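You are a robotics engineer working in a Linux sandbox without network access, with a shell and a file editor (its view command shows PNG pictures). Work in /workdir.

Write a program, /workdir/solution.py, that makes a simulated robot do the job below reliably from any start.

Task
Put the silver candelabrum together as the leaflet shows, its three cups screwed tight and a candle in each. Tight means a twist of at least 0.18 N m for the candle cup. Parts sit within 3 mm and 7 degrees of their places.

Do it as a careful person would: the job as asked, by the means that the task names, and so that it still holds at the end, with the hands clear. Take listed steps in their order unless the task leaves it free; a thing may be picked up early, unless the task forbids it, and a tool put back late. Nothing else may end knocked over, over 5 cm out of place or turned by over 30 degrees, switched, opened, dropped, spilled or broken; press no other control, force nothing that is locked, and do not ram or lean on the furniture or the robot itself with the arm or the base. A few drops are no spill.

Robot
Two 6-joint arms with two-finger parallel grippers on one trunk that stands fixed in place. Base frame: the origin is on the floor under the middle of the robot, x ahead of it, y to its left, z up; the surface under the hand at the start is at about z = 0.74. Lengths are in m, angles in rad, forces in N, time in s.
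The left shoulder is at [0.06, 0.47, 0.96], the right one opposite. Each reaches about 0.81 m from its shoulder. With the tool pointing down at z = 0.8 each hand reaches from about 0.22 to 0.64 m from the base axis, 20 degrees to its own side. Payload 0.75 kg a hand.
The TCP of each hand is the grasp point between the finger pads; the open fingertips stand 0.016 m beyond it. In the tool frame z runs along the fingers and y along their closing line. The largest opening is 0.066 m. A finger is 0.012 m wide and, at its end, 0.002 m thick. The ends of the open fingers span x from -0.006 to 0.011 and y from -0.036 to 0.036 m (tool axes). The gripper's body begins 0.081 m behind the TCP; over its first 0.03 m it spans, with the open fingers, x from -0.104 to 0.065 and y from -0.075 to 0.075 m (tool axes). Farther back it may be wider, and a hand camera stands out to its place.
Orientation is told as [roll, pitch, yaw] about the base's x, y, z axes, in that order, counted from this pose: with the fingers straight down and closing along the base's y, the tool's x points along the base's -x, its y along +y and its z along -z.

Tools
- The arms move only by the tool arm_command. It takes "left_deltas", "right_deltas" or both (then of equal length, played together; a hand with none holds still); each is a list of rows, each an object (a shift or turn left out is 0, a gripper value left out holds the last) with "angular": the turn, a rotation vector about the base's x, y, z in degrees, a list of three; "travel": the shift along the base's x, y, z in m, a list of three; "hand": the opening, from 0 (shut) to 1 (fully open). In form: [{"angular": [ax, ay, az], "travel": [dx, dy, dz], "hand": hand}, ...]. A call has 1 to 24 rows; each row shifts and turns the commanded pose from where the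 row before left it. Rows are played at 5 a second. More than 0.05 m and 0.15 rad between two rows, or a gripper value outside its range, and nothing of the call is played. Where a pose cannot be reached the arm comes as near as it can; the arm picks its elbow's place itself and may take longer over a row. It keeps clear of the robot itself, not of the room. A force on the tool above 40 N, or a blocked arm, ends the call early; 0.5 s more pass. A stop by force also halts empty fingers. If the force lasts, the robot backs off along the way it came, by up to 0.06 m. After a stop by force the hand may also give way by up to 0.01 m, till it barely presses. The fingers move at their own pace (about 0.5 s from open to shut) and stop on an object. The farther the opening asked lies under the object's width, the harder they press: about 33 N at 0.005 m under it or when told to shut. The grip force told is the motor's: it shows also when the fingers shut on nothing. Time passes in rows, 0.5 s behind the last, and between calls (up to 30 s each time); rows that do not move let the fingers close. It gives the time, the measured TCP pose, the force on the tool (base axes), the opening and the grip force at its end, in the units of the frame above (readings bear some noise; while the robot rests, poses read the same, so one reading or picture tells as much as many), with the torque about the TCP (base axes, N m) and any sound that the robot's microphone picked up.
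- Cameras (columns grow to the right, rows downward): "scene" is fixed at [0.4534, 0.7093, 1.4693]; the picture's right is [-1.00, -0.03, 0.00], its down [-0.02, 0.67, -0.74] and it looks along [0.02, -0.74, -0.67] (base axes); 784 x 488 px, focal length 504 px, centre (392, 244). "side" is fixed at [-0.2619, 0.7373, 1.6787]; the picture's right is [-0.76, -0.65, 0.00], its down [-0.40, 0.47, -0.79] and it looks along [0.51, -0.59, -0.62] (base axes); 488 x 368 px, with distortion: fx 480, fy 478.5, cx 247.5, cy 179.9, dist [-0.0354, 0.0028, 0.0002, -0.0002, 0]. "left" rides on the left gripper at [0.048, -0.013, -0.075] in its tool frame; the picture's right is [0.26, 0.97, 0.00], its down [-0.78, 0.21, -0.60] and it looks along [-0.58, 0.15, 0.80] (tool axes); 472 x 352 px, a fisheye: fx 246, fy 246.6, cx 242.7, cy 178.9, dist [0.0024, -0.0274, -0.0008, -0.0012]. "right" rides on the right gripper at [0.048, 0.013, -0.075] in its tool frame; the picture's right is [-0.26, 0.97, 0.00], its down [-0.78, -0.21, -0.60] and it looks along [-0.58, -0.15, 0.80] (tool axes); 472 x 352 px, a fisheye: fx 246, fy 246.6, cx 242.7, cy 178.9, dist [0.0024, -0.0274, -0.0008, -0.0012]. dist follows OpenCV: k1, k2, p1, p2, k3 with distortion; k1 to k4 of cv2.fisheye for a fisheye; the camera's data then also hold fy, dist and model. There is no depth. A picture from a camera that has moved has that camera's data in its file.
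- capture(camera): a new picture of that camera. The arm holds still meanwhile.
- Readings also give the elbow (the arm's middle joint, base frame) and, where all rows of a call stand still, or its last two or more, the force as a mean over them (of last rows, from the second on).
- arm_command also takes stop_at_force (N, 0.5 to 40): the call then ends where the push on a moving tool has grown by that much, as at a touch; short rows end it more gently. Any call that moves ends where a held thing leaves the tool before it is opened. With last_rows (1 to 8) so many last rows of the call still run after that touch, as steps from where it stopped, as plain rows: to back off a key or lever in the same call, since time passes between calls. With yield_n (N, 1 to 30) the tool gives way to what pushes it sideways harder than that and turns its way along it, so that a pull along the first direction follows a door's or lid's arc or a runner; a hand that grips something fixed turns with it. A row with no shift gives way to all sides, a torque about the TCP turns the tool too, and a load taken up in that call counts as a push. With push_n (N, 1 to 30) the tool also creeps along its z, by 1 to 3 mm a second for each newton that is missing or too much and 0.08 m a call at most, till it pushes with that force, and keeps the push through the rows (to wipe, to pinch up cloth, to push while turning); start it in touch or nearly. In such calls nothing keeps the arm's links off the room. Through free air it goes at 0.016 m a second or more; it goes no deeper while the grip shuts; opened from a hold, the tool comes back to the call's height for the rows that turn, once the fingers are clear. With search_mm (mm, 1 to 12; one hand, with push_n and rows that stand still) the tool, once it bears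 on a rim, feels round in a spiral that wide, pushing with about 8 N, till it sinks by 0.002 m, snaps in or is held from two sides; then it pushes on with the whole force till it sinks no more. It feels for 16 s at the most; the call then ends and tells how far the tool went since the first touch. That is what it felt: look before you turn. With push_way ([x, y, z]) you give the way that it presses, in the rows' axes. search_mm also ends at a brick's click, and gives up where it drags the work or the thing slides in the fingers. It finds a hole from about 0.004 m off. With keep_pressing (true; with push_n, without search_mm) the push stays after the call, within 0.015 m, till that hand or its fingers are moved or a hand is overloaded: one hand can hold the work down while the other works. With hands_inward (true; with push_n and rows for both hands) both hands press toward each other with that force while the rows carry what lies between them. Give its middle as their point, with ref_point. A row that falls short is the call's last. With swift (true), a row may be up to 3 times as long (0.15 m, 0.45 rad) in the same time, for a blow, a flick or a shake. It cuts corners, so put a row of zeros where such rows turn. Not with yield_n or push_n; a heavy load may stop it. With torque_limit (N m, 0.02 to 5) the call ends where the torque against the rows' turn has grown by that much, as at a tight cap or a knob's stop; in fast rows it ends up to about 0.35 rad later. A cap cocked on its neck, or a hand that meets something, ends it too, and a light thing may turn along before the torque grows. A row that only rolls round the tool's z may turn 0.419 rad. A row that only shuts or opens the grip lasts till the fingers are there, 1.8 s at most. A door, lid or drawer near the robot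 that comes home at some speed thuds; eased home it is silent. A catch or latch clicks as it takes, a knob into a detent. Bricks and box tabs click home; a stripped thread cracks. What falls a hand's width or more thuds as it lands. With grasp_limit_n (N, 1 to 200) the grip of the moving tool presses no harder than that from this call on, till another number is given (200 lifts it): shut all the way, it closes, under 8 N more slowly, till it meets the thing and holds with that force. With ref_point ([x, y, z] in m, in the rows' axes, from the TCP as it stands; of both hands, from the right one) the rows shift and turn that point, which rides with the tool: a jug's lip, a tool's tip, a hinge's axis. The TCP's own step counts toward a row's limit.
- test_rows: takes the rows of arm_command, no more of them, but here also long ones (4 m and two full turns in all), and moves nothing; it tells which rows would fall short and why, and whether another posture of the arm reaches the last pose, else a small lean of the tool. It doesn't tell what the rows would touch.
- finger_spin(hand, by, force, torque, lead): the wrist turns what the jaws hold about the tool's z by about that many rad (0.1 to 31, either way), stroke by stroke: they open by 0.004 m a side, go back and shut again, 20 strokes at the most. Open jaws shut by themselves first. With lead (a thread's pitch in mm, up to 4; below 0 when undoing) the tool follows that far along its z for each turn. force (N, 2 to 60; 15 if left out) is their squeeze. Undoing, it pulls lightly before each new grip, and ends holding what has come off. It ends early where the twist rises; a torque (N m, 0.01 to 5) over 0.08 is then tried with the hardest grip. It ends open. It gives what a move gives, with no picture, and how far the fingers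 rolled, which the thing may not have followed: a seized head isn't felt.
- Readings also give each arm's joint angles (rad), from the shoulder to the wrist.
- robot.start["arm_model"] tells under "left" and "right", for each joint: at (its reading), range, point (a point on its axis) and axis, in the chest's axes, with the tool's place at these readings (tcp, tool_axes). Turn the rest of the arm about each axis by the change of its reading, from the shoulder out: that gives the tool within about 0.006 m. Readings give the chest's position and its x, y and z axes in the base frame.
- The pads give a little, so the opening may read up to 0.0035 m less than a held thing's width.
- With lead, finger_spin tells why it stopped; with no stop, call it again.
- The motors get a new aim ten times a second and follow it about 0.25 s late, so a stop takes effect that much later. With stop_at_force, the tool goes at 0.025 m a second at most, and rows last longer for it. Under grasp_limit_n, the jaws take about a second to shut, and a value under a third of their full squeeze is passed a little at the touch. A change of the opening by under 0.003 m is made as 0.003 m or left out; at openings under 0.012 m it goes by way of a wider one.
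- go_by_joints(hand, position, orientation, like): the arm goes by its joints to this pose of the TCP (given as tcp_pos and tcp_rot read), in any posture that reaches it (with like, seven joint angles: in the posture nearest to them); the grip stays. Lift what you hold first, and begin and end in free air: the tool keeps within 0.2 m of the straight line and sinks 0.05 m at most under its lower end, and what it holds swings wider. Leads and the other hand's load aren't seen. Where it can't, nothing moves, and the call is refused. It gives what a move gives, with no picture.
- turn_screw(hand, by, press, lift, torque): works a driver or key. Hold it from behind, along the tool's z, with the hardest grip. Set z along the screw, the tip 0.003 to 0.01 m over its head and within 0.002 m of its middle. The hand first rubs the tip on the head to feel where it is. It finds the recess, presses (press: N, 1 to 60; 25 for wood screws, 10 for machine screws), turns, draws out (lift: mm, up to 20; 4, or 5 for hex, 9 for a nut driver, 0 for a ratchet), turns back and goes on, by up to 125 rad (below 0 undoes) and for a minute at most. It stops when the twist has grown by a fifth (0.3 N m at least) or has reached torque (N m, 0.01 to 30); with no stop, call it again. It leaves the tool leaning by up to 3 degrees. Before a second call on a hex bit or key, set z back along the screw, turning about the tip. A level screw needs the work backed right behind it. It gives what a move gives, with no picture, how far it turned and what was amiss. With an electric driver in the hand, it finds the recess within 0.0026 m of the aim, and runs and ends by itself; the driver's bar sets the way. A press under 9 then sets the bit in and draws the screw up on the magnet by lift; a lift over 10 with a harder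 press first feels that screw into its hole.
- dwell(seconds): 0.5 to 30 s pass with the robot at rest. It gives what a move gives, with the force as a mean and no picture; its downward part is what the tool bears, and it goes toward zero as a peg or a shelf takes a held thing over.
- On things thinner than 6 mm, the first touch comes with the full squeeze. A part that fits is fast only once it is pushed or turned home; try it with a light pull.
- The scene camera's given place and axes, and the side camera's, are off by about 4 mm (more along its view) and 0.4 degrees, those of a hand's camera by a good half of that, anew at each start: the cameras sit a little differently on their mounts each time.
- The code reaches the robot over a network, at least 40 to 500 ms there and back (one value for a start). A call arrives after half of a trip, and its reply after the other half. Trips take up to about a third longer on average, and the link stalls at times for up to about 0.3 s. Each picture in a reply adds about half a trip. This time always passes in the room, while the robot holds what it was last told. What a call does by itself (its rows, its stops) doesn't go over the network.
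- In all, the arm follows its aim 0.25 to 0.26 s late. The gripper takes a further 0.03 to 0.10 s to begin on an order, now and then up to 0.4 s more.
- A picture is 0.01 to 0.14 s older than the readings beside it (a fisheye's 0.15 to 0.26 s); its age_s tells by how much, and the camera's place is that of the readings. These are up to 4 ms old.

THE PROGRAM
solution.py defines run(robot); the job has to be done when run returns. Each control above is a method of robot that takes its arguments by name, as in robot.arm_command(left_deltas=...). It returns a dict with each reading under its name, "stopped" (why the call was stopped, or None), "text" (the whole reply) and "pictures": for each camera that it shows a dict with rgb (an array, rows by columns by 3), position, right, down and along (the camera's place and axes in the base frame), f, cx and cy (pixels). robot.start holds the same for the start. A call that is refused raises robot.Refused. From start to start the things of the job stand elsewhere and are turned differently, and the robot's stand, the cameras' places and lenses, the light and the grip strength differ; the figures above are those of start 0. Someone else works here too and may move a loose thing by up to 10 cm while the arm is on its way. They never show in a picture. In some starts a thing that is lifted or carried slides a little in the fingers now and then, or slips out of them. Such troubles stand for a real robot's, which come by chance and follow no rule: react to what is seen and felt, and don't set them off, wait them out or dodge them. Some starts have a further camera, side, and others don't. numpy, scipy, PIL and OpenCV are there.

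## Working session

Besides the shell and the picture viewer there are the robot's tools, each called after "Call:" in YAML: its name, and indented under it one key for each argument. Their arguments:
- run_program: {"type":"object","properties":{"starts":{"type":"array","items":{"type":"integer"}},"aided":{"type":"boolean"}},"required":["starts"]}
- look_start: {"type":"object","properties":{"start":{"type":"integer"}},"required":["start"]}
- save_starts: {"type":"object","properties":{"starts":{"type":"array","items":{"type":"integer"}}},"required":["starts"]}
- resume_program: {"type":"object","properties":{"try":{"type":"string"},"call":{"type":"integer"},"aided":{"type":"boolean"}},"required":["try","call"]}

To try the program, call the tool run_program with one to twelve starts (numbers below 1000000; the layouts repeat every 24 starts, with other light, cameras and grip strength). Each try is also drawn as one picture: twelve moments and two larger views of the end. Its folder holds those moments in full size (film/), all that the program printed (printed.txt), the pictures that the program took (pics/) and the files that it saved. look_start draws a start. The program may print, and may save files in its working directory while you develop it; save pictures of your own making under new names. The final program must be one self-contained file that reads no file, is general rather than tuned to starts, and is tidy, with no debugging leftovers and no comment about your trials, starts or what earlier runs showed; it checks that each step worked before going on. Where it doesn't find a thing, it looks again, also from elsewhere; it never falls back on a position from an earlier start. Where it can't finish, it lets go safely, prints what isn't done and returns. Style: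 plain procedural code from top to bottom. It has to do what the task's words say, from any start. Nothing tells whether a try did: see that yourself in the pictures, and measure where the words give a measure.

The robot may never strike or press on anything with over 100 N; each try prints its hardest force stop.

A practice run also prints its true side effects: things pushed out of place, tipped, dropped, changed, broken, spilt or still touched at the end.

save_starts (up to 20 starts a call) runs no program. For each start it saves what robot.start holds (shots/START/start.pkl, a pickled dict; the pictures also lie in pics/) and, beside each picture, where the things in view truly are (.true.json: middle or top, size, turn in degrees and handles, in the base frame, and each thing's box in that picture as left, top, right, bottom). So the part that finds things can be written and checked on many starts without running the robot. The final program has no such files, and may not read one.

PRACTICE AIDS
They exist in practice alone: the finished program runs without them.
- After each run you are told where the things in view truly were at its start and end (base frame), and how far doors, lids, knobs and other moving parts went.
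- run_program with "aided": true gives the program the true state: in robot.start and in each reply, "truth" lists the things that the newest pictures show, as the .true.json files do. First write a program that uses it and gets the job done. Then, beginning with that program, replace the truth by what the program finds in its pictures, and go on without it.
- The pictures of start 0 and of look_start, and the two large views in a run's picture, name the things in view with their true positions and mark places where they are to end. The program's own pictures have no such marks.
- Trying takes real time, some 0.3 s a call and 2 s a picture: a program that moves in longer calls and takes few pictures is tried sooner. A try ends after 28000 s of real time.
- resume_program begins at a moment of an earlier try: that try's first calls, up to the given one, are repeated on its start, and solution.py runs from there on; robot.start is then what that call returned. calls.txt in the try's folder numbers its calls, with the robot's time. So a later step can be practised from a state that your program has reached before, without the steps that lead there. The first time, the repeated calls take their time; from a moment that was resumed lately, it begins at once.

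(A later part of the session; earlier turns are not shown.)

Call:
run_program:
  starts: [2,13]

```text
start 2: the program ran to its end; ended at 241 s after 135 calls; force stops 8, the hardest at 40 N; side effects: cand foot is still touched; picture: runs/020_start2/film.png
truly, at the start (base frame, m): candelabrum foot middle [0.551, 0.002, 0.822], turned -67.0 degrees; reel collar middle [0.316, 0.016, 0.748], turned -160.0 degrees; fluted stem middle [0.348, 0.206, 0.764], turned 148.0 degrees; gilt knop middle [0.661, 0.122, 0.749], turned -152.0 degrees; silver branch middle [0.487, 0.28, 0.754], turned 107.0 degrees; plain riser middle [0.461, -0.188, 0.753], turned -177.0 degrees; drip pan middle [0.385, -0.51, 0.745], turned -38.0 degrees; gilt nozzle middle [0.41, 0.042, 0.751], turned -35.0 degrees; red candle middle [0.691, -0.403, 0.779], turned -111.0 degrees; drip pan middle [0.477, -0.472, 0.745], turned 143.0 degrees; gilt nozzle middle [0.703, -0.301, 0.751], turned 70.0 degrees; red candle middle [0.405, -0.396, 0.779], turned 91.0 degrees; drip pan middle [0.356, -0.13, 0.745], turned 163.0 degrees; gilt nozzle middle [0.334, -0.349, 0.751], turned 159.0 degrees; red candle middle [0.38, -0.261, 0.779], turned -71.0 degrees; candle cup middle [0.53, -0.146, 0.758], turned 168.0 degrees
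truly, at the end (base frame, m): candelabrum foot middle [0.522, -0.024, 0.855], turned -65.0 degrees; reel collar middle [0.316, 0.016, 0.748], turned -160.0 degrees; fluted stem middle [0.348, 0.206, 0.764], turned 148.0 degrees; gilt knop middle [0.661, 0.122, 0.749], turned -152.0 degrees; silver branch middle [0.487, 0.28, 0.754], turned 107.0 degrees; plain riser middle [0.461, -0.188, 0.753], turned -177.0 degrees; drip pan middle [0.385, -0.51, 0.745], turned -38.0 degrees; gilt nozzle middle [0.41, 0.042, 0.751], turned -35.0 degrees; red candle middle [0.691, -0.403, 0.779], turned -111.0 degrees; drip pan middle [0.477, -0.472, 0.745], turned 143.0 degrees; gilt nozzle middle [0.703, -0.301, 0.751], turned 70.0 degrees; red candle middle [0.405, -0.396, 0.779], turned 91.0 degrees; drip pan middle [0.494, -0.278, 0.745], turned -152.0 degrees; gilt nozzle middle [0.334, -0.349, 0.751], turned 159.0 degrees; red candle middle [0.38, -0.261, 0.779], turned -71.0 degrees; candle cup middle [0.53, -0.146, 0.758], turned 168.0 degrees
Starting over: stopped in row 9 (right hand): the arm was blocked; the commanded pose is now the measured one
Starting over: stopped in row 5 (right hand): the force on the tool passed its limit at 40 N (the readings are from after the stop); the commanded pose is now the measured one
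Starting over: stopped in row 4 (right hand): the force on the tool passed its limit at 40 N (the readings are from after the stop); the commanded pose is now the measured one
Starting over: stopped in row 4 (right hand): the force on the tool passed its limit at 40 N (the readings are from after the stop); the commanded pose is now the measured one
Starting over: stopped in row 4 (right hand): the force on the tool passed its limit at 40 N (the readings are from after the stop); the commanded pose is now the measured one
Starting over: stopped in row 4 (right hand): the force on the tool passed its limit at 40 N (the readings are from after the stop); the commanded pose is now the measured one
Starting over: stopped in row 4 (right hand): the force on the tool passed its limit at 40 N (the readings are from after the stop); the commanded pose is now the measured one
Starting over: stopped in row 4 (right hand): the force on the tool passed its limit at 40 N (the readings are from after the stop); the commanded pose is now the measured one
The hands aren't parked: stopped in row 3 (right hand): the force on the tool passed its limit at 40 N (the readings are from after the stop); the commanded pose is now the measured one
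Not mounted: ['collar', 'stem', 'knop', 'branch', 'riser', 'pan', 'pan', 'pan', 'cup', 'cup', 'cup', 'nozzle', 'nozzle', 'nozzle', 'candle', 'candle', 'candle'] - cups not tight: 3

start 13: the program ran to its end; ended at 2077 s after 1113 calls; force stops 0; side effects: none; picture: runs/020_start13/film.png
truly, at the start (base frame, m): candelabrum foot middle [0.368, -0.098, 0.822], turned 94.0 degrees; reel collar middle [0.306, 0.209, 0.748], turned -35.0 degrees; fluted stem middle [0.627, 0.128, 0.764], turned -30.0 degrees; gilt knop middle [0.513, 0.345, 0.749], turned -151.0 degrees; silver branch middle [0.423, 0.055, 0.753], turned 143.0 degrees; plain riser middle [0.432, 0.388, 0.753], turned -97.0 degrees; drip pan middle [0.494, -0.492, 0.745], turned -137.0 degrees; gilt nozzle middle [0.621, 0.03, 0.751], turned 103.0 degrees; red candle middle [0.516, -0.131, 0.779], turned -109.0 degrees; drip pan middle [0.459, -0.223, 0.745], turned -145.0 degrees; gilt nozzle middle [0.395, -0.44, 0.751], turned 130.0 degrees; red candle middle [0.639, -0.124, 0.779], turned 21.0 degrees; drip pan middle [0.367, -0.334, 0.745], turned -150.0 degrees; gilt nozzle middle [0.649, -0.4, 0.751], turned 89.0 degrees; red candle middle [0.718, -0.417, 0.779], turned 18.0 degrees; candle cup middle [0.336, -0.221, 0.758], turned -94.0 degrees
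truly, at the end (base frame, m): candelabrum foot middle [0.364, -0.097, 0.822], turned 54.0 degrees; reel collar middle [0.364, -0.098, 0.774], turned 32.0 degrees; fluted stem middle [0.364, -0.098, 0.806], turned -129.0 degrees; gilt knop middle [0.365, -0.098, 0.839], turned -119.0 degrees; silver branch middle [0.29, -0.115, 0.753], turned 152.0 degrees; plain riser middle [0.365, -0.098, 0.861], turned 55.0 degrees; drip pan middle [0.364, -0.098, 0.879], turned -41.0 degrees; gilt nozzle middle [0.621, 0.03, 0.751], turned 103.0 degrees; red candle middle [0.516, -0.131, 0.779], turned -109.0 degrees; drip pan middle [0.436, -0.171, 0.745], turned -129.0 degrees; gilt nozzle middle [0.395, -0.44, 0.751], turned 130.0 degrees; red candle middle [0.639, -0.124, 0.779], turned 21.0 degrees; drip pan middle [0.309, -0.017, 0.745], turned -28.0 degrees; gilt nozzle middle [0.649, -0.4, 0.751], turned 89.0 degrees; red candle middle [0.718, -0.417, 0.779], turned 18.0 degrees; candle cup middle [0.364, -0.097, 0.912], turned 67.0 degrees
Starting over: the place for the pan isn't where it was
Starting over: the place for the pan isn't where it was
Starting over: stopped in row 5 (right hand): the held thing left the tool; the commanded pose is now the measured one
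Starting over: the place for the pan isn't where it was
Starting over: the place for the cup isn't where it was
Starting over: the place for the cup isn't where it was
Starting over: the place for the cup isn't where it was
Starting over: the cup isn't on its thread
Not mounted: ['cup', 'cup', 'nozzle', 'nozzle', 'nozzle', 'candle', 'candle', 'candle'] - cups not tight: 2
```

```bash
cd /workdir; cut -c1-220 runs/020_start2/out.txt | grep -v "^  \|^Trace" | head -24; grep -A14 -m1 MISHAP runs/020_start2/out.txt | grep "File" | cut -c1-150; echo; cut -c1-200 runs/020_start13/out.txt | grep -v "^  [A-Za-z ]*[a-z(]\|^Trace" | head -130
```

```text
 131.1   76 calibrate 1701 [0.5 0.8 1.3] 0.58
 131.1   76 calibrate 2168 [0.4 0.7 1.2] 0.61
 131.1   76 calibrate 3195 [0.5 0.8 1.3] 0.62
 131.1   76 calibrate 3340 [0.5 0.8 1.2] 0.63
 131.1   76 found [('cup', [527.9, -148.1], 1.0, 0.82), ('nozzle', [407.9, 40.1], 1.0, 0.79), ('nozzle', [331.9, -351.0], 1.0, 0.81), ('cup', [585.5, -215.5], 1.0, 0.81), ('riser', [458.7, -189.8], 1.0, 0.79), ('cup', [4
 131.1   76 site [360. -80. 740.] 315.0 right
 131.1   76 CKPT cpu 45
 131.1   76 take pan [ 354.2 -131.4  740.3] right ('full', 0) 0.4
 166.1   78    there [-0.6 -0.3 -0.4] 0.58
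 171.6   82    down [ 0.   0.3 -0.4]
 172.8   83    gripped 0.0521 32.7
 174.4   84 set down pan [ 490. -280.  740.]
 177.7   86    hold [0.4 0.2 0.1] -0.6 0.57
 183.6   91    down [-0.1 -0.4 -1. ]
 187.8   94 CKPT cpu 45
 187.8   94 take foot [549.   -0.1 740. ] right ('full', 45) 1.2
 192.7   96    there [-0.4  0.5 -0.2] 0.47
 199.3  101    down [-0.3 -0.6  0.4]
 200.5  102    gripped 0.005 33.2
 202.9  103 right 9 {} stopped in row 9 (right hand): the arm was blocked; the commanded pose is now the measured one []
 202.9  103 MISHAP Traceback (most recent call last):
RuntimeError: stopped in row 9 (right hand): the arm was blocked; the commanded pose is now the measured one

 206.0  106 set down foot [548.5   0.4 739.8]
  File "solution.py", line 1843, in run
  File "solution.py", line 1783, in set_up_foot
  File "solution.py", line 1450, in move_foot
  File "solution.py", line 1406, in take
  File "solution.py", line 1307, in rise_to

 123.4   76 calibrate 1575 [0.6 1.  1.6] 0.5
 123.4   76 calibrate 2125 [0.5 0.9 1.5] 0.53
 123.4   76 calibrate 3033 [0.6 1.  1.7] 0.56
 123.4   76 calibrate 3055 [0.6 0.9 1.5] 0.57
 123.4   76 found [('nozzle', [394.3, -436.5], 1.0, 0.82), ('cup', [334.1, -218.3], 1.0, 0.85), ('nozzle', [647.9, -395.7], 1.0, 0.79), ('cup', [523.1, -295.7], 1.0, 0.75), ('knop', [508.8, 348.6], 1.
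 123.4   76 site [365.5 -95.3 740. ] 315.0 right
 123.4   76 CKPT cpu 49
 123.4   76 take cup [505.8 -37.7 739.6] left ('full', 35) 1.9
 160.4   79    there [1.  0.4 0.1] 0.85
 168.9   87    down [ 0.1  0.2 -2.4]
 170.6   88    gripped 0.0317 27.8
 172.2   89 set down cup [430. -10. 740.]
 174.8   91    hold [-0.1  0.1 -0.2] -1.1 0.7
 179.0   94    down [-1.1 -0.2 -1.3]
 183.2   97 CKPT cpu 55
 183.2   97 take collar [302.3 211.7 739.7] left ('full', 35) 0.7
 192.8   99    there [-0.   0.5 -0.2] 0.49
 199.1  105    down [0.3 0.7 0.1]
 200.2  106    gripped 0.036 27.2
 209.5  111    hold [0.  0.2 0. ] 0.9 0.58
 209.5  111    sight [-0.6  0.6] rod [ 0.   0.9 -0.5] 0.33
 219.0  119    down [ 1.4 -0.4 -0.2]
 221.4  120    feel 0.0 [-0.7  0.4 -7.4]
 223.2  121    slid 112.7 109.5 [ 0.4 -0.3]
 224.9  122    slid 93.2 92.7 [ 0.1 -0.9]
 226.7  123    slid 73.7 73.2 [ 0.7 -0.2]
 228.5  124    slid 55.6 53.7 [ 0.5 -0.3]
 230.3  125    slid 36.5 35.6 [0.5 0. ]
 231.7  126    slid 26.7 23.9 [0.6 0.1]
 234.4  129    seated [ 1.3 -2.  -2.2] 0.77
 237.3  130 CKPT cpu 55
 237.3  130 take stem [623.2 132.9 740. ] left ('full', 35) 1.2
 241.4  132    there [-0.3  0.3 -0.1] 0.55
 245.8  135    down [-0.1 -0.6  0.4]
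 246.9  136    gripped 0.0382 27.0
 257.2  141    hold [-0.3  0.1 -0.4] -0.4 0.52
 257.2  141    sight [-0.6  0.6] rod [ 0.4  0.1 -0.2] 0.36
 267.8  150    down [-0.5 -0.8  0.2]
 270.1  151    feel 0.0 [ 0.   0.  -8.2]
 271.9  152    slid 93.4 93.0 [-0.1 -0.3]
 273.7  153    slid 75.8 73.4 [ 0.9 -0.7]
 275.5  154    slid 56.7 55.8 [ 0.3 -0.7]
 277.3  155    slid 37.1 36.7 [ 0.4 -0.6]
 279.1  156    slid 17.4 17.1 [-0.2 -0.2]
 280.7  157    slid 3.7 3.0 [-0.3 -0.5]
 283.9  160    seated [ 0.2  0.7 -0.1] 0.72
 286.4  161 CKPT cpu 56
 286.4  161 take knop [508.8 348.6 739.9] left ('full', 35) 0.6
 292.0  163    there [ 0.6  0.6 -0. ] 0.81
 297.6  168    down [ 0.6  0.5 -0.1]
 299.2  169    gripped 0.032 27.3
 309.8  174    hold [-0.2  0.4  0.7] 0.0 0.8
 309.8  174    sight [-0.6  0.6] rod [ 0.3 -0.5 -0.1] 0.34
 315.8  177    down [ 0.1 -0.3  1. ]
 318.2  178    feel 0.0 [-0.1  0.  -8.1]
 320.0  179    slid 45.9 45.3 [-0.4 -0.2]
 321.8  180    slid 27.0 25.9 [0.1 0.1]
 323.6  181    slid 6.9 7.0 [-0.2 -0. ]
 324.6  182    slid 1.1 -0.0 [-0.3 -0.4]
 327.7  185    seated [-0.1 -0.5  0.5] 0.63
 329.6  186 CKPT cpu 56
 329.6  186 take branch [419.   57.3 754.3] left ('faces', -90, 20, 90) 1.2
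 336.7  189    there [-0.4  0.  -2.5] 0.3
 340.9  192    down [0.3 0.6 0.1]
 342.3  193    gripped 0.018 26.8
 374.1  202    hold [ 0.6  0.3 -0.5] -0.5 0.28
 374.1  202    sight [-0.2  1. ] rod [-0.2  0.6 -0.1] 0.4
 396.4  211    down [1.7 0.2 0.4]
 398.8  212    feel 0.0 [ 0.6  0.4 -6.8]
 400.5  213    slid 28.5 28.6 [-0.5 -0. ]
 402.1  214    slid 13.3 14.5 [-0.3  0.3]
 422.0  222    heading [-30.  -43.6] 0.16
 422.0  222    NOT SEEN
 422.0  222 CKPT cpu 58
 422.0  222 take riser [427.3 391.1 739.5] left ('full', 35) 0.2
 432.8  225    there [-0.   0.2 -0.2] 0.58
 437.7  229    down [0.3 0.3 0.2]
 438.9  230    gripped 0.0184 26.6
 452.8  236    hold [-0.1  0.2 -0.5] -0.6 0.73
 452.8  236    sight [-0.6  0.6] rod [ 0.3 -0.8  0.1] 0.32
 461.6  243    down [-0.4  0.3 -3. ]
 463.6  244    feel 0.0 [-0.4  0.6 -7.4]
 465.4  245    slid 9.7 10.2 [-0.6  0.6]
 466.4  246    slid 1.5 0.0 [0.3 0.3]
 469.6  249    seated [-0.5  3.1 -1.1] 0.19
 470.9  250    NOT SEEN
 470.9  250 CKPT cpu 61
 470.9  250 take pan [ 492.8 -488.7  740.1] right ('full', 0) 0.5
 484.2  254    there [ 0.2  0.9 -0.2] 0.61
 490.2  259    down [ 0.3  0.4 -0.1]
 491.4  260    gripped 0.0504 27.1
 501.4  265    hold [0.1 0.4 0.1] -0.7 0.49
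 501.4  265    sight [-0.6  0.6] riser [-1.6 -0.3  0.1] 0.34
 507.2  268    down [-0.2 -0.1  0.5]
 509.6  269    feel 0.0 [ 0.4  0.2 -7.7]
 510.4  270    slid 0.6 0.0 [0.3 0.3]
 513.5  273    seated [ 0.5 -0.7 -0.4] 0.19
 513.5  273    NOT SEEN
 513.5  273 CKPT cpu 62
 513.5  273 take pan [ 456.9 -219.5  739.8] right ('full', 35) 1.0
 519.6  275    there [-1.  -0.6  0.2] 0.58
 523.7  278    down [0.5 0.1 0.3]
 524.9  279    gripped 0.0518 27.0
 533.2  284    hold [-1.5  0.3 -0.3] 0.6 0.53
 533.2  284    sight [-0.6  0.6] seat [-0.6  1.9  6.6] 0.15
 533.2  284 MISHAP Traceback (most recent call last):
    ~~~~~~~~^^
    ~~~~~^^^^^^^^^^^
RuntimeError: the place for the pan isn't where it was

 536.7  287 set down pan [ 455.9 -220.1  740.1]
 541.0  289    hold [-0.1  0.2  0.4] 0.1 0.62
 545.3  292    down [ 0.1 -0.5 -0.1]
 672.0  366 found [('nozzle', [394.0, -436.3], 1.0, 0.83), ('cup', [333.1, -219.2], 1.0, 0.82), ('cup', [523.0, -295.6], 1.0, 0.78), ('nozzle', [647.5, -395.8], 1.0, 0.77), ('cup', [428.7, -11.0], 1.0
 672.0  366 CKPT cpu 82
 672.0  366 take pan [ 456.8 -220.2  740.4] right ('full', 35) 1.2
 695.6  368    there [-1.1 -1.3  0.1] 0.58
 701.0  372    down [ 0.  -0.7  0. ]
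 702.7  373    gripped 0.0515 26.9
 711.7  378    hold [-1.2  0.3  0.1] 0.3 0.57
 711.7  378    sight [-0.6  0.6] seat [1.2 3.5 7.8] 0.17
 719.5  384    down [-0.2  0.3 -0.2]
 723.0  385    feel 0.0 [ -0.9   1.2 -19.7]
 724.0  386    slid -2.7 0.0 [-0.7 -0. ]
 727.1  389    seated [-0.4 -3.   0.6] 0.11
 727.1  389    NOT SEEN
 727.1  389 CKPT cpu 83
 727.1  389 take pan [ 366.3 -331.3  740.2] right ('full', 20) 0.8
 737.1  392    there [0.4 0.5 0.1] 0.55
 742.5  397    down [0.4 0.4 0.5]
```

View /workdir/runs/020_start2/film.png

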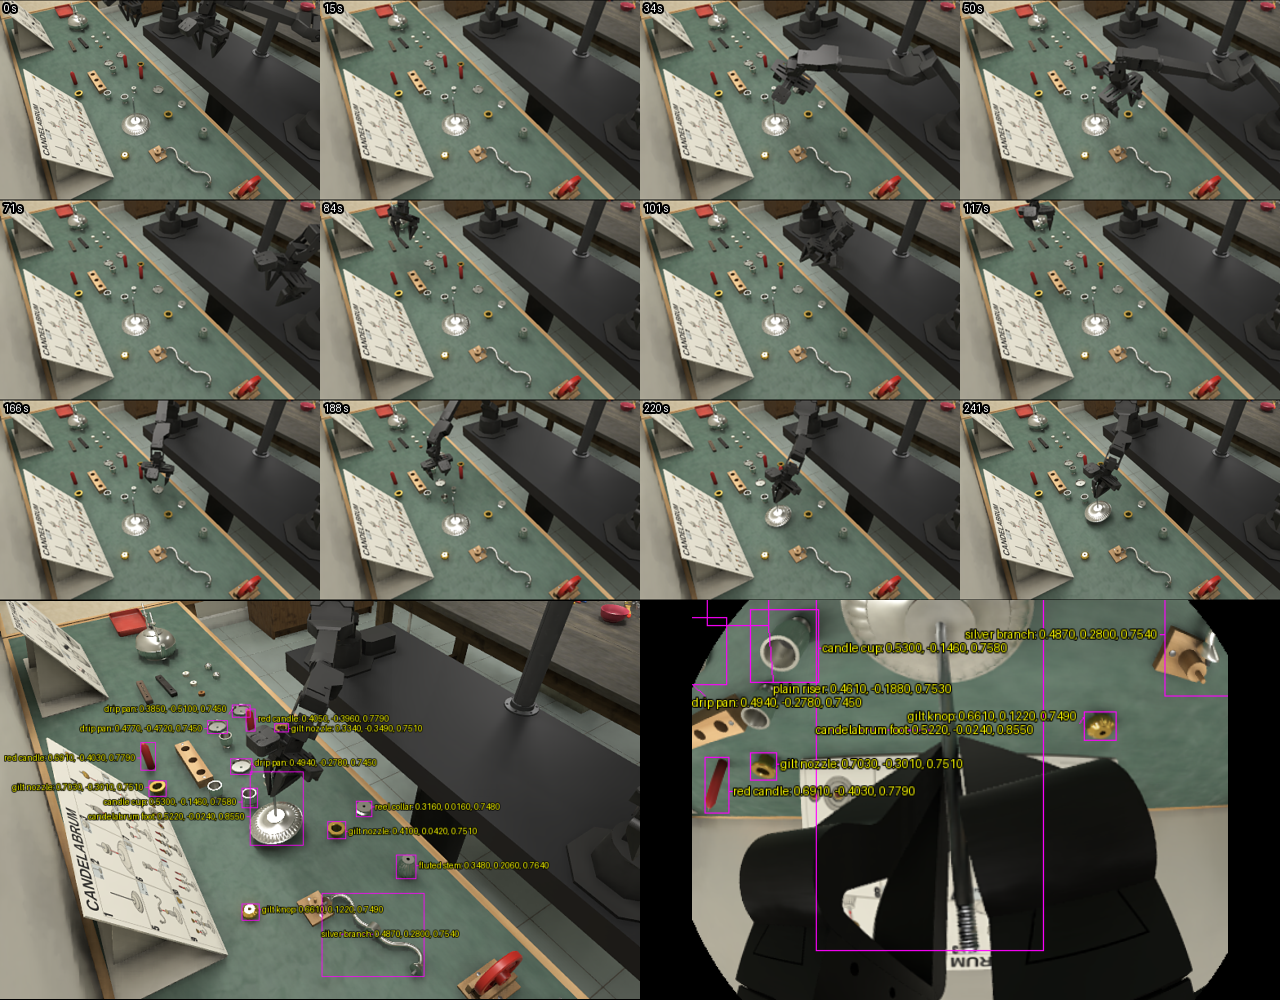

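```bash
cd /workdir; ls dev dev/src; wc -l dev/src/*; cat dev/src/a_head.py dev/src/b_kin.py dev/src/c_move.py
```

```text
dev:
an1.py
an2.py
an3.py
an4.py
base_body.py
cal.pkl
cal2.pkl
design.py
e10.py
e11.py
e12.py
e13.py
e5.py
e6.py
e7.py
e8.py
e9.py
ecommon.py
ex.sh
fitarm.py
fitarm2.py
fitarm3.py
found.pkl
kin.py
lib.py
maps.pkl
mk.sh
p2.py
p3.py
p4.py
pnp.py
pnp_004_start0.pkl
pnp_004_start17.pkl
pnp_004_start9.pkl
pnp_006_start17.pkl
pnp_006_start9.pkl
probe_body.py
sheet.py
show.py
src
t1.py
t2.py
t3.py
t4.py
t5.py
t6.py
t7.py
t_cal.py
vis.py

dev/src:
a_head.py
b_kin.py
c_move.py
d_see.py
dev_log.py
e_shape.py
f_survey.py
g_find.py
h_room.py
i_plan.py
j_act.py
k_main.py
   49 dev/src/a_head.py
   75 dev/src/b_kin.py
  202 dev/src/c_move.py
   56 dev/src/d_see.py
   35 dev/src/dev_log.py
  170 dev/src/e_shape.py
  137 dev/src/f_survey.py
  166 dev/src/g_find.py
  144 dev/src/h_room.py
  284 dev/src/i_plan.py
  440 dev/src/j_act.py
  132 dev/src/k_main.py
 1890 total
"""Put the silver candelabrum together with two soft arms, three cameras and no depth."""
import functools
import itertools

import cv2
import numpy as np
from scipy import ndimage
from scipy.optimize import least_squares
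from scipy.spatial.transform import Rotation

ARMS = ("left", "right")
TABLE = 0.74
UP = np.array([0.0, 0.0, 1.0])
state = {}


def unit(v):
    return v / (np.linalg.norm(v, axis=-1, keepdims=True) + 1e-12)


def turn(vector):
    return Rotation.from_rotvec(vector).as_matrix()


def turn_between(before, after):
    return Rotation.from_matrix(after @ before.T).as_rotvec()


def rot_y(a):
    c, s = np.cos(a), np.sin(a)
    return np.array([[c, 0, s], [0, 1, 0], [-s, 0, c]])


def rot_z(a):
    c, s = np.cos(a), np.sin(a)
    return np.array([[c, -s, 0], [s, c, 0], [0, 0, 1]])


def spot(xy, z):
    return np.array([xy[0], xy[1], z])


def gap(a, b):
    return float(np.hypot(a[0] - b[0], a[1] - b[1]))


def other(arm):
    return "left" if arm == "right" else "right"


# ---------------------------------------------------------------- arm geometry

SHOULDER = {"left": np.array([0.06, 0.47, 0.96]), "right": np.array([0.06, -0.47, 0.96])}
UPPER_ARM = np.array([0.0596, 0.0, 0.3])
FOREARM = 0.3
HAND = 0.1997
DOWN = np.diag([-1.0, 1.0, -1.0])
JOINT_LOW = np.array([-2.9, -1.6, 0.38, -2.95, 0.3, -2.95])
JOINT_HIGH = np.array([2.9, 1.205, 2.7, 2.95, 2.14, 2.95])
MOUNT = {"left": (np.array([0.0477, -0.01255, -0.0751]), turn([-0.5439, -0.4187, 1.2648])),
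         "right": (np.array([0.0477, 0.01273, -0.0744]), turn([-0.4483, -0.5824, 1.7599]))}


def attitude(azimuth, lean=0.0, roll=0.0):
    """Fingers down, leaning toward an azimuth, then rolled about their own axis."""
    return rot_z(azimuth) @ rot_y(-lean) @ DOWN @ rot_z(roll)


def bearing(arm, p):
    return float(np.arctan2(p[1] - SHOULDER[arm][1], p[0] - SHOULDER[arm][0]))


def links(arm, q):
    """Elbow, wrist and the tool's axes at these joint angles."""
    upper = rot_z(q[0]) @ rot_y(q[1])
    fore = upper @ rot_y(q[2])
    elbow = SHOULDER[arm] + upper @ UPPER_ARM
    return elbow, elbow + FOREARM * fore[:, 2], fore @ rot_z(q[3]) @ rot_y(q[4]) @ rot_z(q[5])


def forward(arm, q):
    _, wrist, axes = links(arm, q)
    return wrist + HAND * axes[:, 2], axes


def inverse(arm, p, axes):
    """Joint angles for a pose, elbow up; None if the wrist can't get there."""
    w = p - HAND * axes[:, 2] - SHOULDER[arm]
    upper, crank = np.linalg.norm(UPPER_ARM), np.arctan2(UPPER_ARM[0], UPPER_ARM[2])
    cosine = (w @ w - upper ** 2 - FOREARM ** 2) / (2 * upper * FOREARM)
    if cosine > 1:
        return None
    bend = np.arccos(cosine)
    yaw = np.arctan2(w[1], w[0])
    pitch = np.arctan2(np.hypot(w[0], w[1]), w[2]) - np.arctan2(FOREARM * np.sin(bend), upper + FOREARM * cosine)
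    m = (rot_z(yaw) @ rot_y(pitch + bend)).T @ axes
    return np.array([yaw, pitch - crank, bend + crank, np.arctan2(m[1, 2], m[0, 2]),
                     np.arccos(np.clip(m[2, 2], -1, 1)), np.arctan2(m[2, 1], -m[2, 0])])


def true_pose(arm, q, error=None):
    """Where the tool really is. error: joint zeros (6), tilt (2) and shift (3) of the arm, camera mount (6)."""
    e = state["error"][arm] if error is None else error
    p, axes = forward(arm, q + e[:6])
    tilt = turn([e[6], e[7], 0.0])
    return SHOULDER[arm] + e[8:11] + tilt @ (p - SHOULDER[arm]), tilt @ axes


def true_camera(arm, q, error=None):
    e = state["error"][arm] if error is None else error
    p, axes = true_pose(arm, q, e)
    return p + axes @ (MOUNT[arm][0] + e[14:17]), axes @ turn(e[11:14]) @ MOUNT[arm][1]


def joints_for(arm, p, axes, slack=0.0):
    """Joint readings at which the tool is really at this pose; None near a limit or a singular posture."""
    e = state["error"][arm]
    tilt = turn([e[6], e[7], 0.0])
    q = inverse(arm, SHOULDER[arm] + tilt.T @ (p - SHOULDER[arm] - e[8:11]), tilt.T @ axes)
    if q is None:
        return None
    q = q - e[:6]
    return q if (q > JOINT_LOW - slack).all() and (q < JOINT_HIGH + slack).all() else None


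# ---------------------------------------------------------------- moving

STICTION = np.array([0.0028, 0.016, 0.007, 0.0022, 0.004, 0.0033])
OPEN = 0.066


def read_pose(arm):
    reply = state["reply"]
    return np.array(reply[arm + "_tcp_pos"]), Rotation.from_euler("xyz", reply[arm + "_tcp_rot"]).as_matrix() @ DOWN


def read_joints(arm):
    """The mean of the joint readings and of what the pose reading implies."""
    sign = np.array([-1, 1, 1, -1, 1, -1]) if arm == "left" else 1
    read = np.delete(state["reply"][arm + "_joint angles"], 2) * sign
    implied = inverse(arm, *read_pose(arm))
    return read if implied is None or np.abs(implied - read).max() > 0.012 else (read + implied) / 2


def tool(arm):
    return true_pose(arm, read_joints(arm))


def opening(arm):
    return state["reply"][arm + "_grip_width"]


def droop(arm, q):
    """How far each joint comes to rest beyond its aim under the arm's weight."""
    elbow, wrist, axes = links(arm, q)
    out = np.array([np.cos(q[0]), np.sin(q[0]), 0.0])
    mass = wrist + 0.11 * axes[:, 2]
    load = 9.81 * np.array([0, (mass - SHOULDER[arm]) @ out, (mass - elbow) @ out, 0, 0, 0])
    return load * np.array([0, 0.0046, 0.0012, 0, 0, 0])


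def rows_along(arm, aims):
    poses = [state["aim"][arm]] + [forward(arm, q) for q in aims]
    return [{"travel": (b[0] - a[0]).tolist(), "angular": np.degrees(turn_between(a[1], b[1])).tolist()}
            for a, b in zip(poses, poses[1:])]


def command(arm, rows, **options):
    """Play rows and keep track of the commanded pose. Returns False at a torque limit; any other stop is an error."""
    for first in range(0, len(rows), 24):
        batch = rows[first:first + 24]
        reply = state["reply"] = state["robot"].arm_command(**{arm + "_deltas": batch}, **options)
        if reply["stopped"] or any("out of reach" in key for key in reply):
            note(arm, len(batch), options, reply["stopped"], [reply[k] for k in reply if "out of reach" in k])  # dev
            state["aim"][arm] = read_pose(arm)
            if "torque_limit" in options and "torque" in (reply["stopped"] or ""):
                return False
            raise RuntimeError(reply["stopped"] or "a pose was out of reach")
        p, axes = state["aim"][arm]
        for row in batch:
            p = p + np.array(row.get("travel", (0, 0, 0)))
            axes = turn(np.radians(row.get("angular", (0, 0, 0)))) @ axes
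        state["aim"][arm] = p, axes
    return True


def follow(arm, path, width=None, rest=0, learn=True):
    """Go through these joint readings, aiming ahead of each joint by the pull it needs to move that way."""
    ahead, back = state["pull"][arm]
    way, travelled, aims = np.zeros(6), np.zeros(6), []
    for q, step in zip(path, np.diff([read_joints(arm)] + list(path), axis=0)):
        fresh = (np.abs(step) > 1e-4) & (np.sign(step) != way)
        way = np.where(fresh, np.sign(step), way)
        travelled = np.where(fresh, 0, travelled) + step
        aims.append(q - droop(arm, q) + (ahead + back) / 2 + way * (ahead - back) / 2)
    rows = []
    for row in rows_along(arm, aims):
        parts = int(max(np.linalg.norm(row["travel"]) / 0.0495, np.linalg.norm(row["angular"]) / 8.5)) + 1
        rows += [{key: [v / parts for v in row[key]] for key in row} for _ in range(parts)]
    rows += [{} for _ in range(rest)]
    if width is not None:
        rows[0]["hand"] = min(width / OPEN, 1.0)
    command(arm, rows)
    if learn:
        short = 0.6 * np.clip(path[-1] - read_joints(arm), -0.012, 0.012)
        ahead += short * (travelled > 0.0015)
        back += short * (travelled < -0.0015)


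def eased(count):
    """Fractions of a move that start and end gently."""
    speed = np.minimum(np.minimum(np.arange(count) + 0.6, count - np.arange(count) - 0.4), 2.0)
    return np.cumsum(speed) / speed.sum()


def joint_line(arm, start, goal, pace=0.036):
    count = 1
    while True:
        path = [start + (goal - start) * f for f in eased(count)]
        poses = [forward(arm, q) for q in [start] + path]
        excess = max(max(np.linalg.norm(b[0] - a[0]) / pace, np.linalg.norm(turn_between(a[1], b[1])) / (3.3 * pace))
                     for a, b in zip(poses, poses[1:]))
        if excess <= 1:
            return path
        count = max(count + 1, int(count * excess * 0.8))


def straight_line(arm, start, goal, pace=0.02):
    """Joint readings along a straight line between two true poses; None if the arm can't follow it."""
    shift, spin = goal[0] - start[0], turn_between(start[1], goal[1])
    count = int(max(np.linalg.norm(shift) / pace, np.linalg.norm(spin) / 0.08)) + 2
    path = [joints_for(arm, start[0] + f * shift, turn(f * spin) @ start[1], 0.04) for f in eased(count)]
    if any(q is None for q in path) or np.abs(np.diff(path, axis=0)).max() > 0.5:
        return None
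    return path


def glide(arm, p, axes, pace=0.02, **options):
    path = straight_line(arm, tool(arm), (p, axes), pace)
    if path is not None:
        follow(arm, path, **options)
    return path is not None


def carried(arm, point, q=None):
    """Where a point given in the tool's axes is."""
    p, axes = true_pose(arm, read_joints(arm) if q is None else q)
    return p + axes @ point


def trimmed(arm, q, point, target):
    """Bring a point of the tool over a target, mostly with the wrist, whose joints stick the least."""
    weight = np.array([0.12, 0.0, 0.04, 1.0, 1.0, 0.0])
    here = carried(arm, point, q)
    slope = np.array([carried(arm, point, q + 1e-4 * step) - here for step in np.diag(weight)]).T[:2] / 1e-4
    step = slope.T @ np.linalg.solve(slope @ slope.T + 1e-4 * np.eye(2), (target - here)[:2])
    return q + weight * np.clip(step, -0.05, 0.05)


def plumb(arm, point, target):
    """Joint readings that put a point of the tool on a target nearly straight above or below it."""
    p, axes = tool(arm)
    q = joints_for(arm, p + UP * (target - p - axes @ point)[2], axes, 0.06)
    return read_joints(arm) if q is None else trimmed(arm, q, point, target)


def ease_to(arm, point, target, pace=0.004, **options):
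    follow(arm, joint_line(arm, read_joints(arm), plumb(arm, point, target), pace), **options)


def line_up(arm, point, target, tolerance=0.0004):
    for _ in range(4):
        if gap(carried(arm, point), target) < tolerance:
            break
        follow(arm, [trimmed(arm, read_joints(arm), point, target)])


def feel_in(arm, point, mouth, sink):
    """Lower a held part's opening past a mouth; where it rests on the rim, circle lightly until it drops in."""
    pressed = plumb(arm, point, mouth - UP * (sink + 0.0045))
    follow(arm, joint_line(arm, read_joints(arm), pressed, 0.002), learn=False)
    for size in (0.0, 0.0016, 0.0027, 0.0038):
        if size:
            angles = np.arange(14) * np.pi / 6
            ring = mouth + size * np.stack([np.cos(angles), np.sin(angles), 0 * angles], 1)
            follow(arm, [trimmed(arm, pressed, point, p) for p in ring] + [pressed], learn=False)
        note("   feel", size, mm(carried(arm, point) - mouth))  # dev
        if carried(arm, point)[2] < mouth[2] - sink:
            return True
    return False


def come_down(arm, point, target, axes, tolerance):
    """Bring a point of the tool down onto a target, ever more slowly."""
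    for above, pace in ((0.025, 0.015), (0.01, 0.005)):
        if carried(arm, point)[2] > target[2] + above + 0.004:
            glide(arm, target + UP * above - axes @ point, axes, pace)
    for _ in range(3):
        ease_to(arm, point, target)
        if abs(carried(arm, point)[2] - target[2]) < 0.0015:
            break
    line_up(arm, point, target, tolerance)
    note("   down", mm(carried(arm, point) - target))  # dev


def roll(arm, angle, **options):
    count = int(abs(angle) / 0.41) + 1
    row = {"angular": np.degrees(state["aim"][arm][1][:, 2] * angle / count).tolist()}
    return command(arm, [row] * count, **options)


def set_fingers(arm, width, force=None):
    options = {} if force is None else {"grasp_limit_n": force}
    command(arm, [{"hand": min(width / OPEN, 1.0)}, {}], **options)
    return opening(arm)


def take_over(arm):
    """Give the arm an absolute aim, since the commanded pose can't be read."""
    q = read_joints(arm)
    p, axes = forward(arm, q - droop(arm, q))
    angles = Rotation.from_matrix(axes @ DOWN).as_euler("xyz")
    state["reply"] = state["robot"].go_by_joints(hand=arm, position=p.tolist(), orientation=angles.tolist(),
                                                 like=state["reply"][arm + "_joint angles"])
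    state["aim"][arm] = p, axes
```

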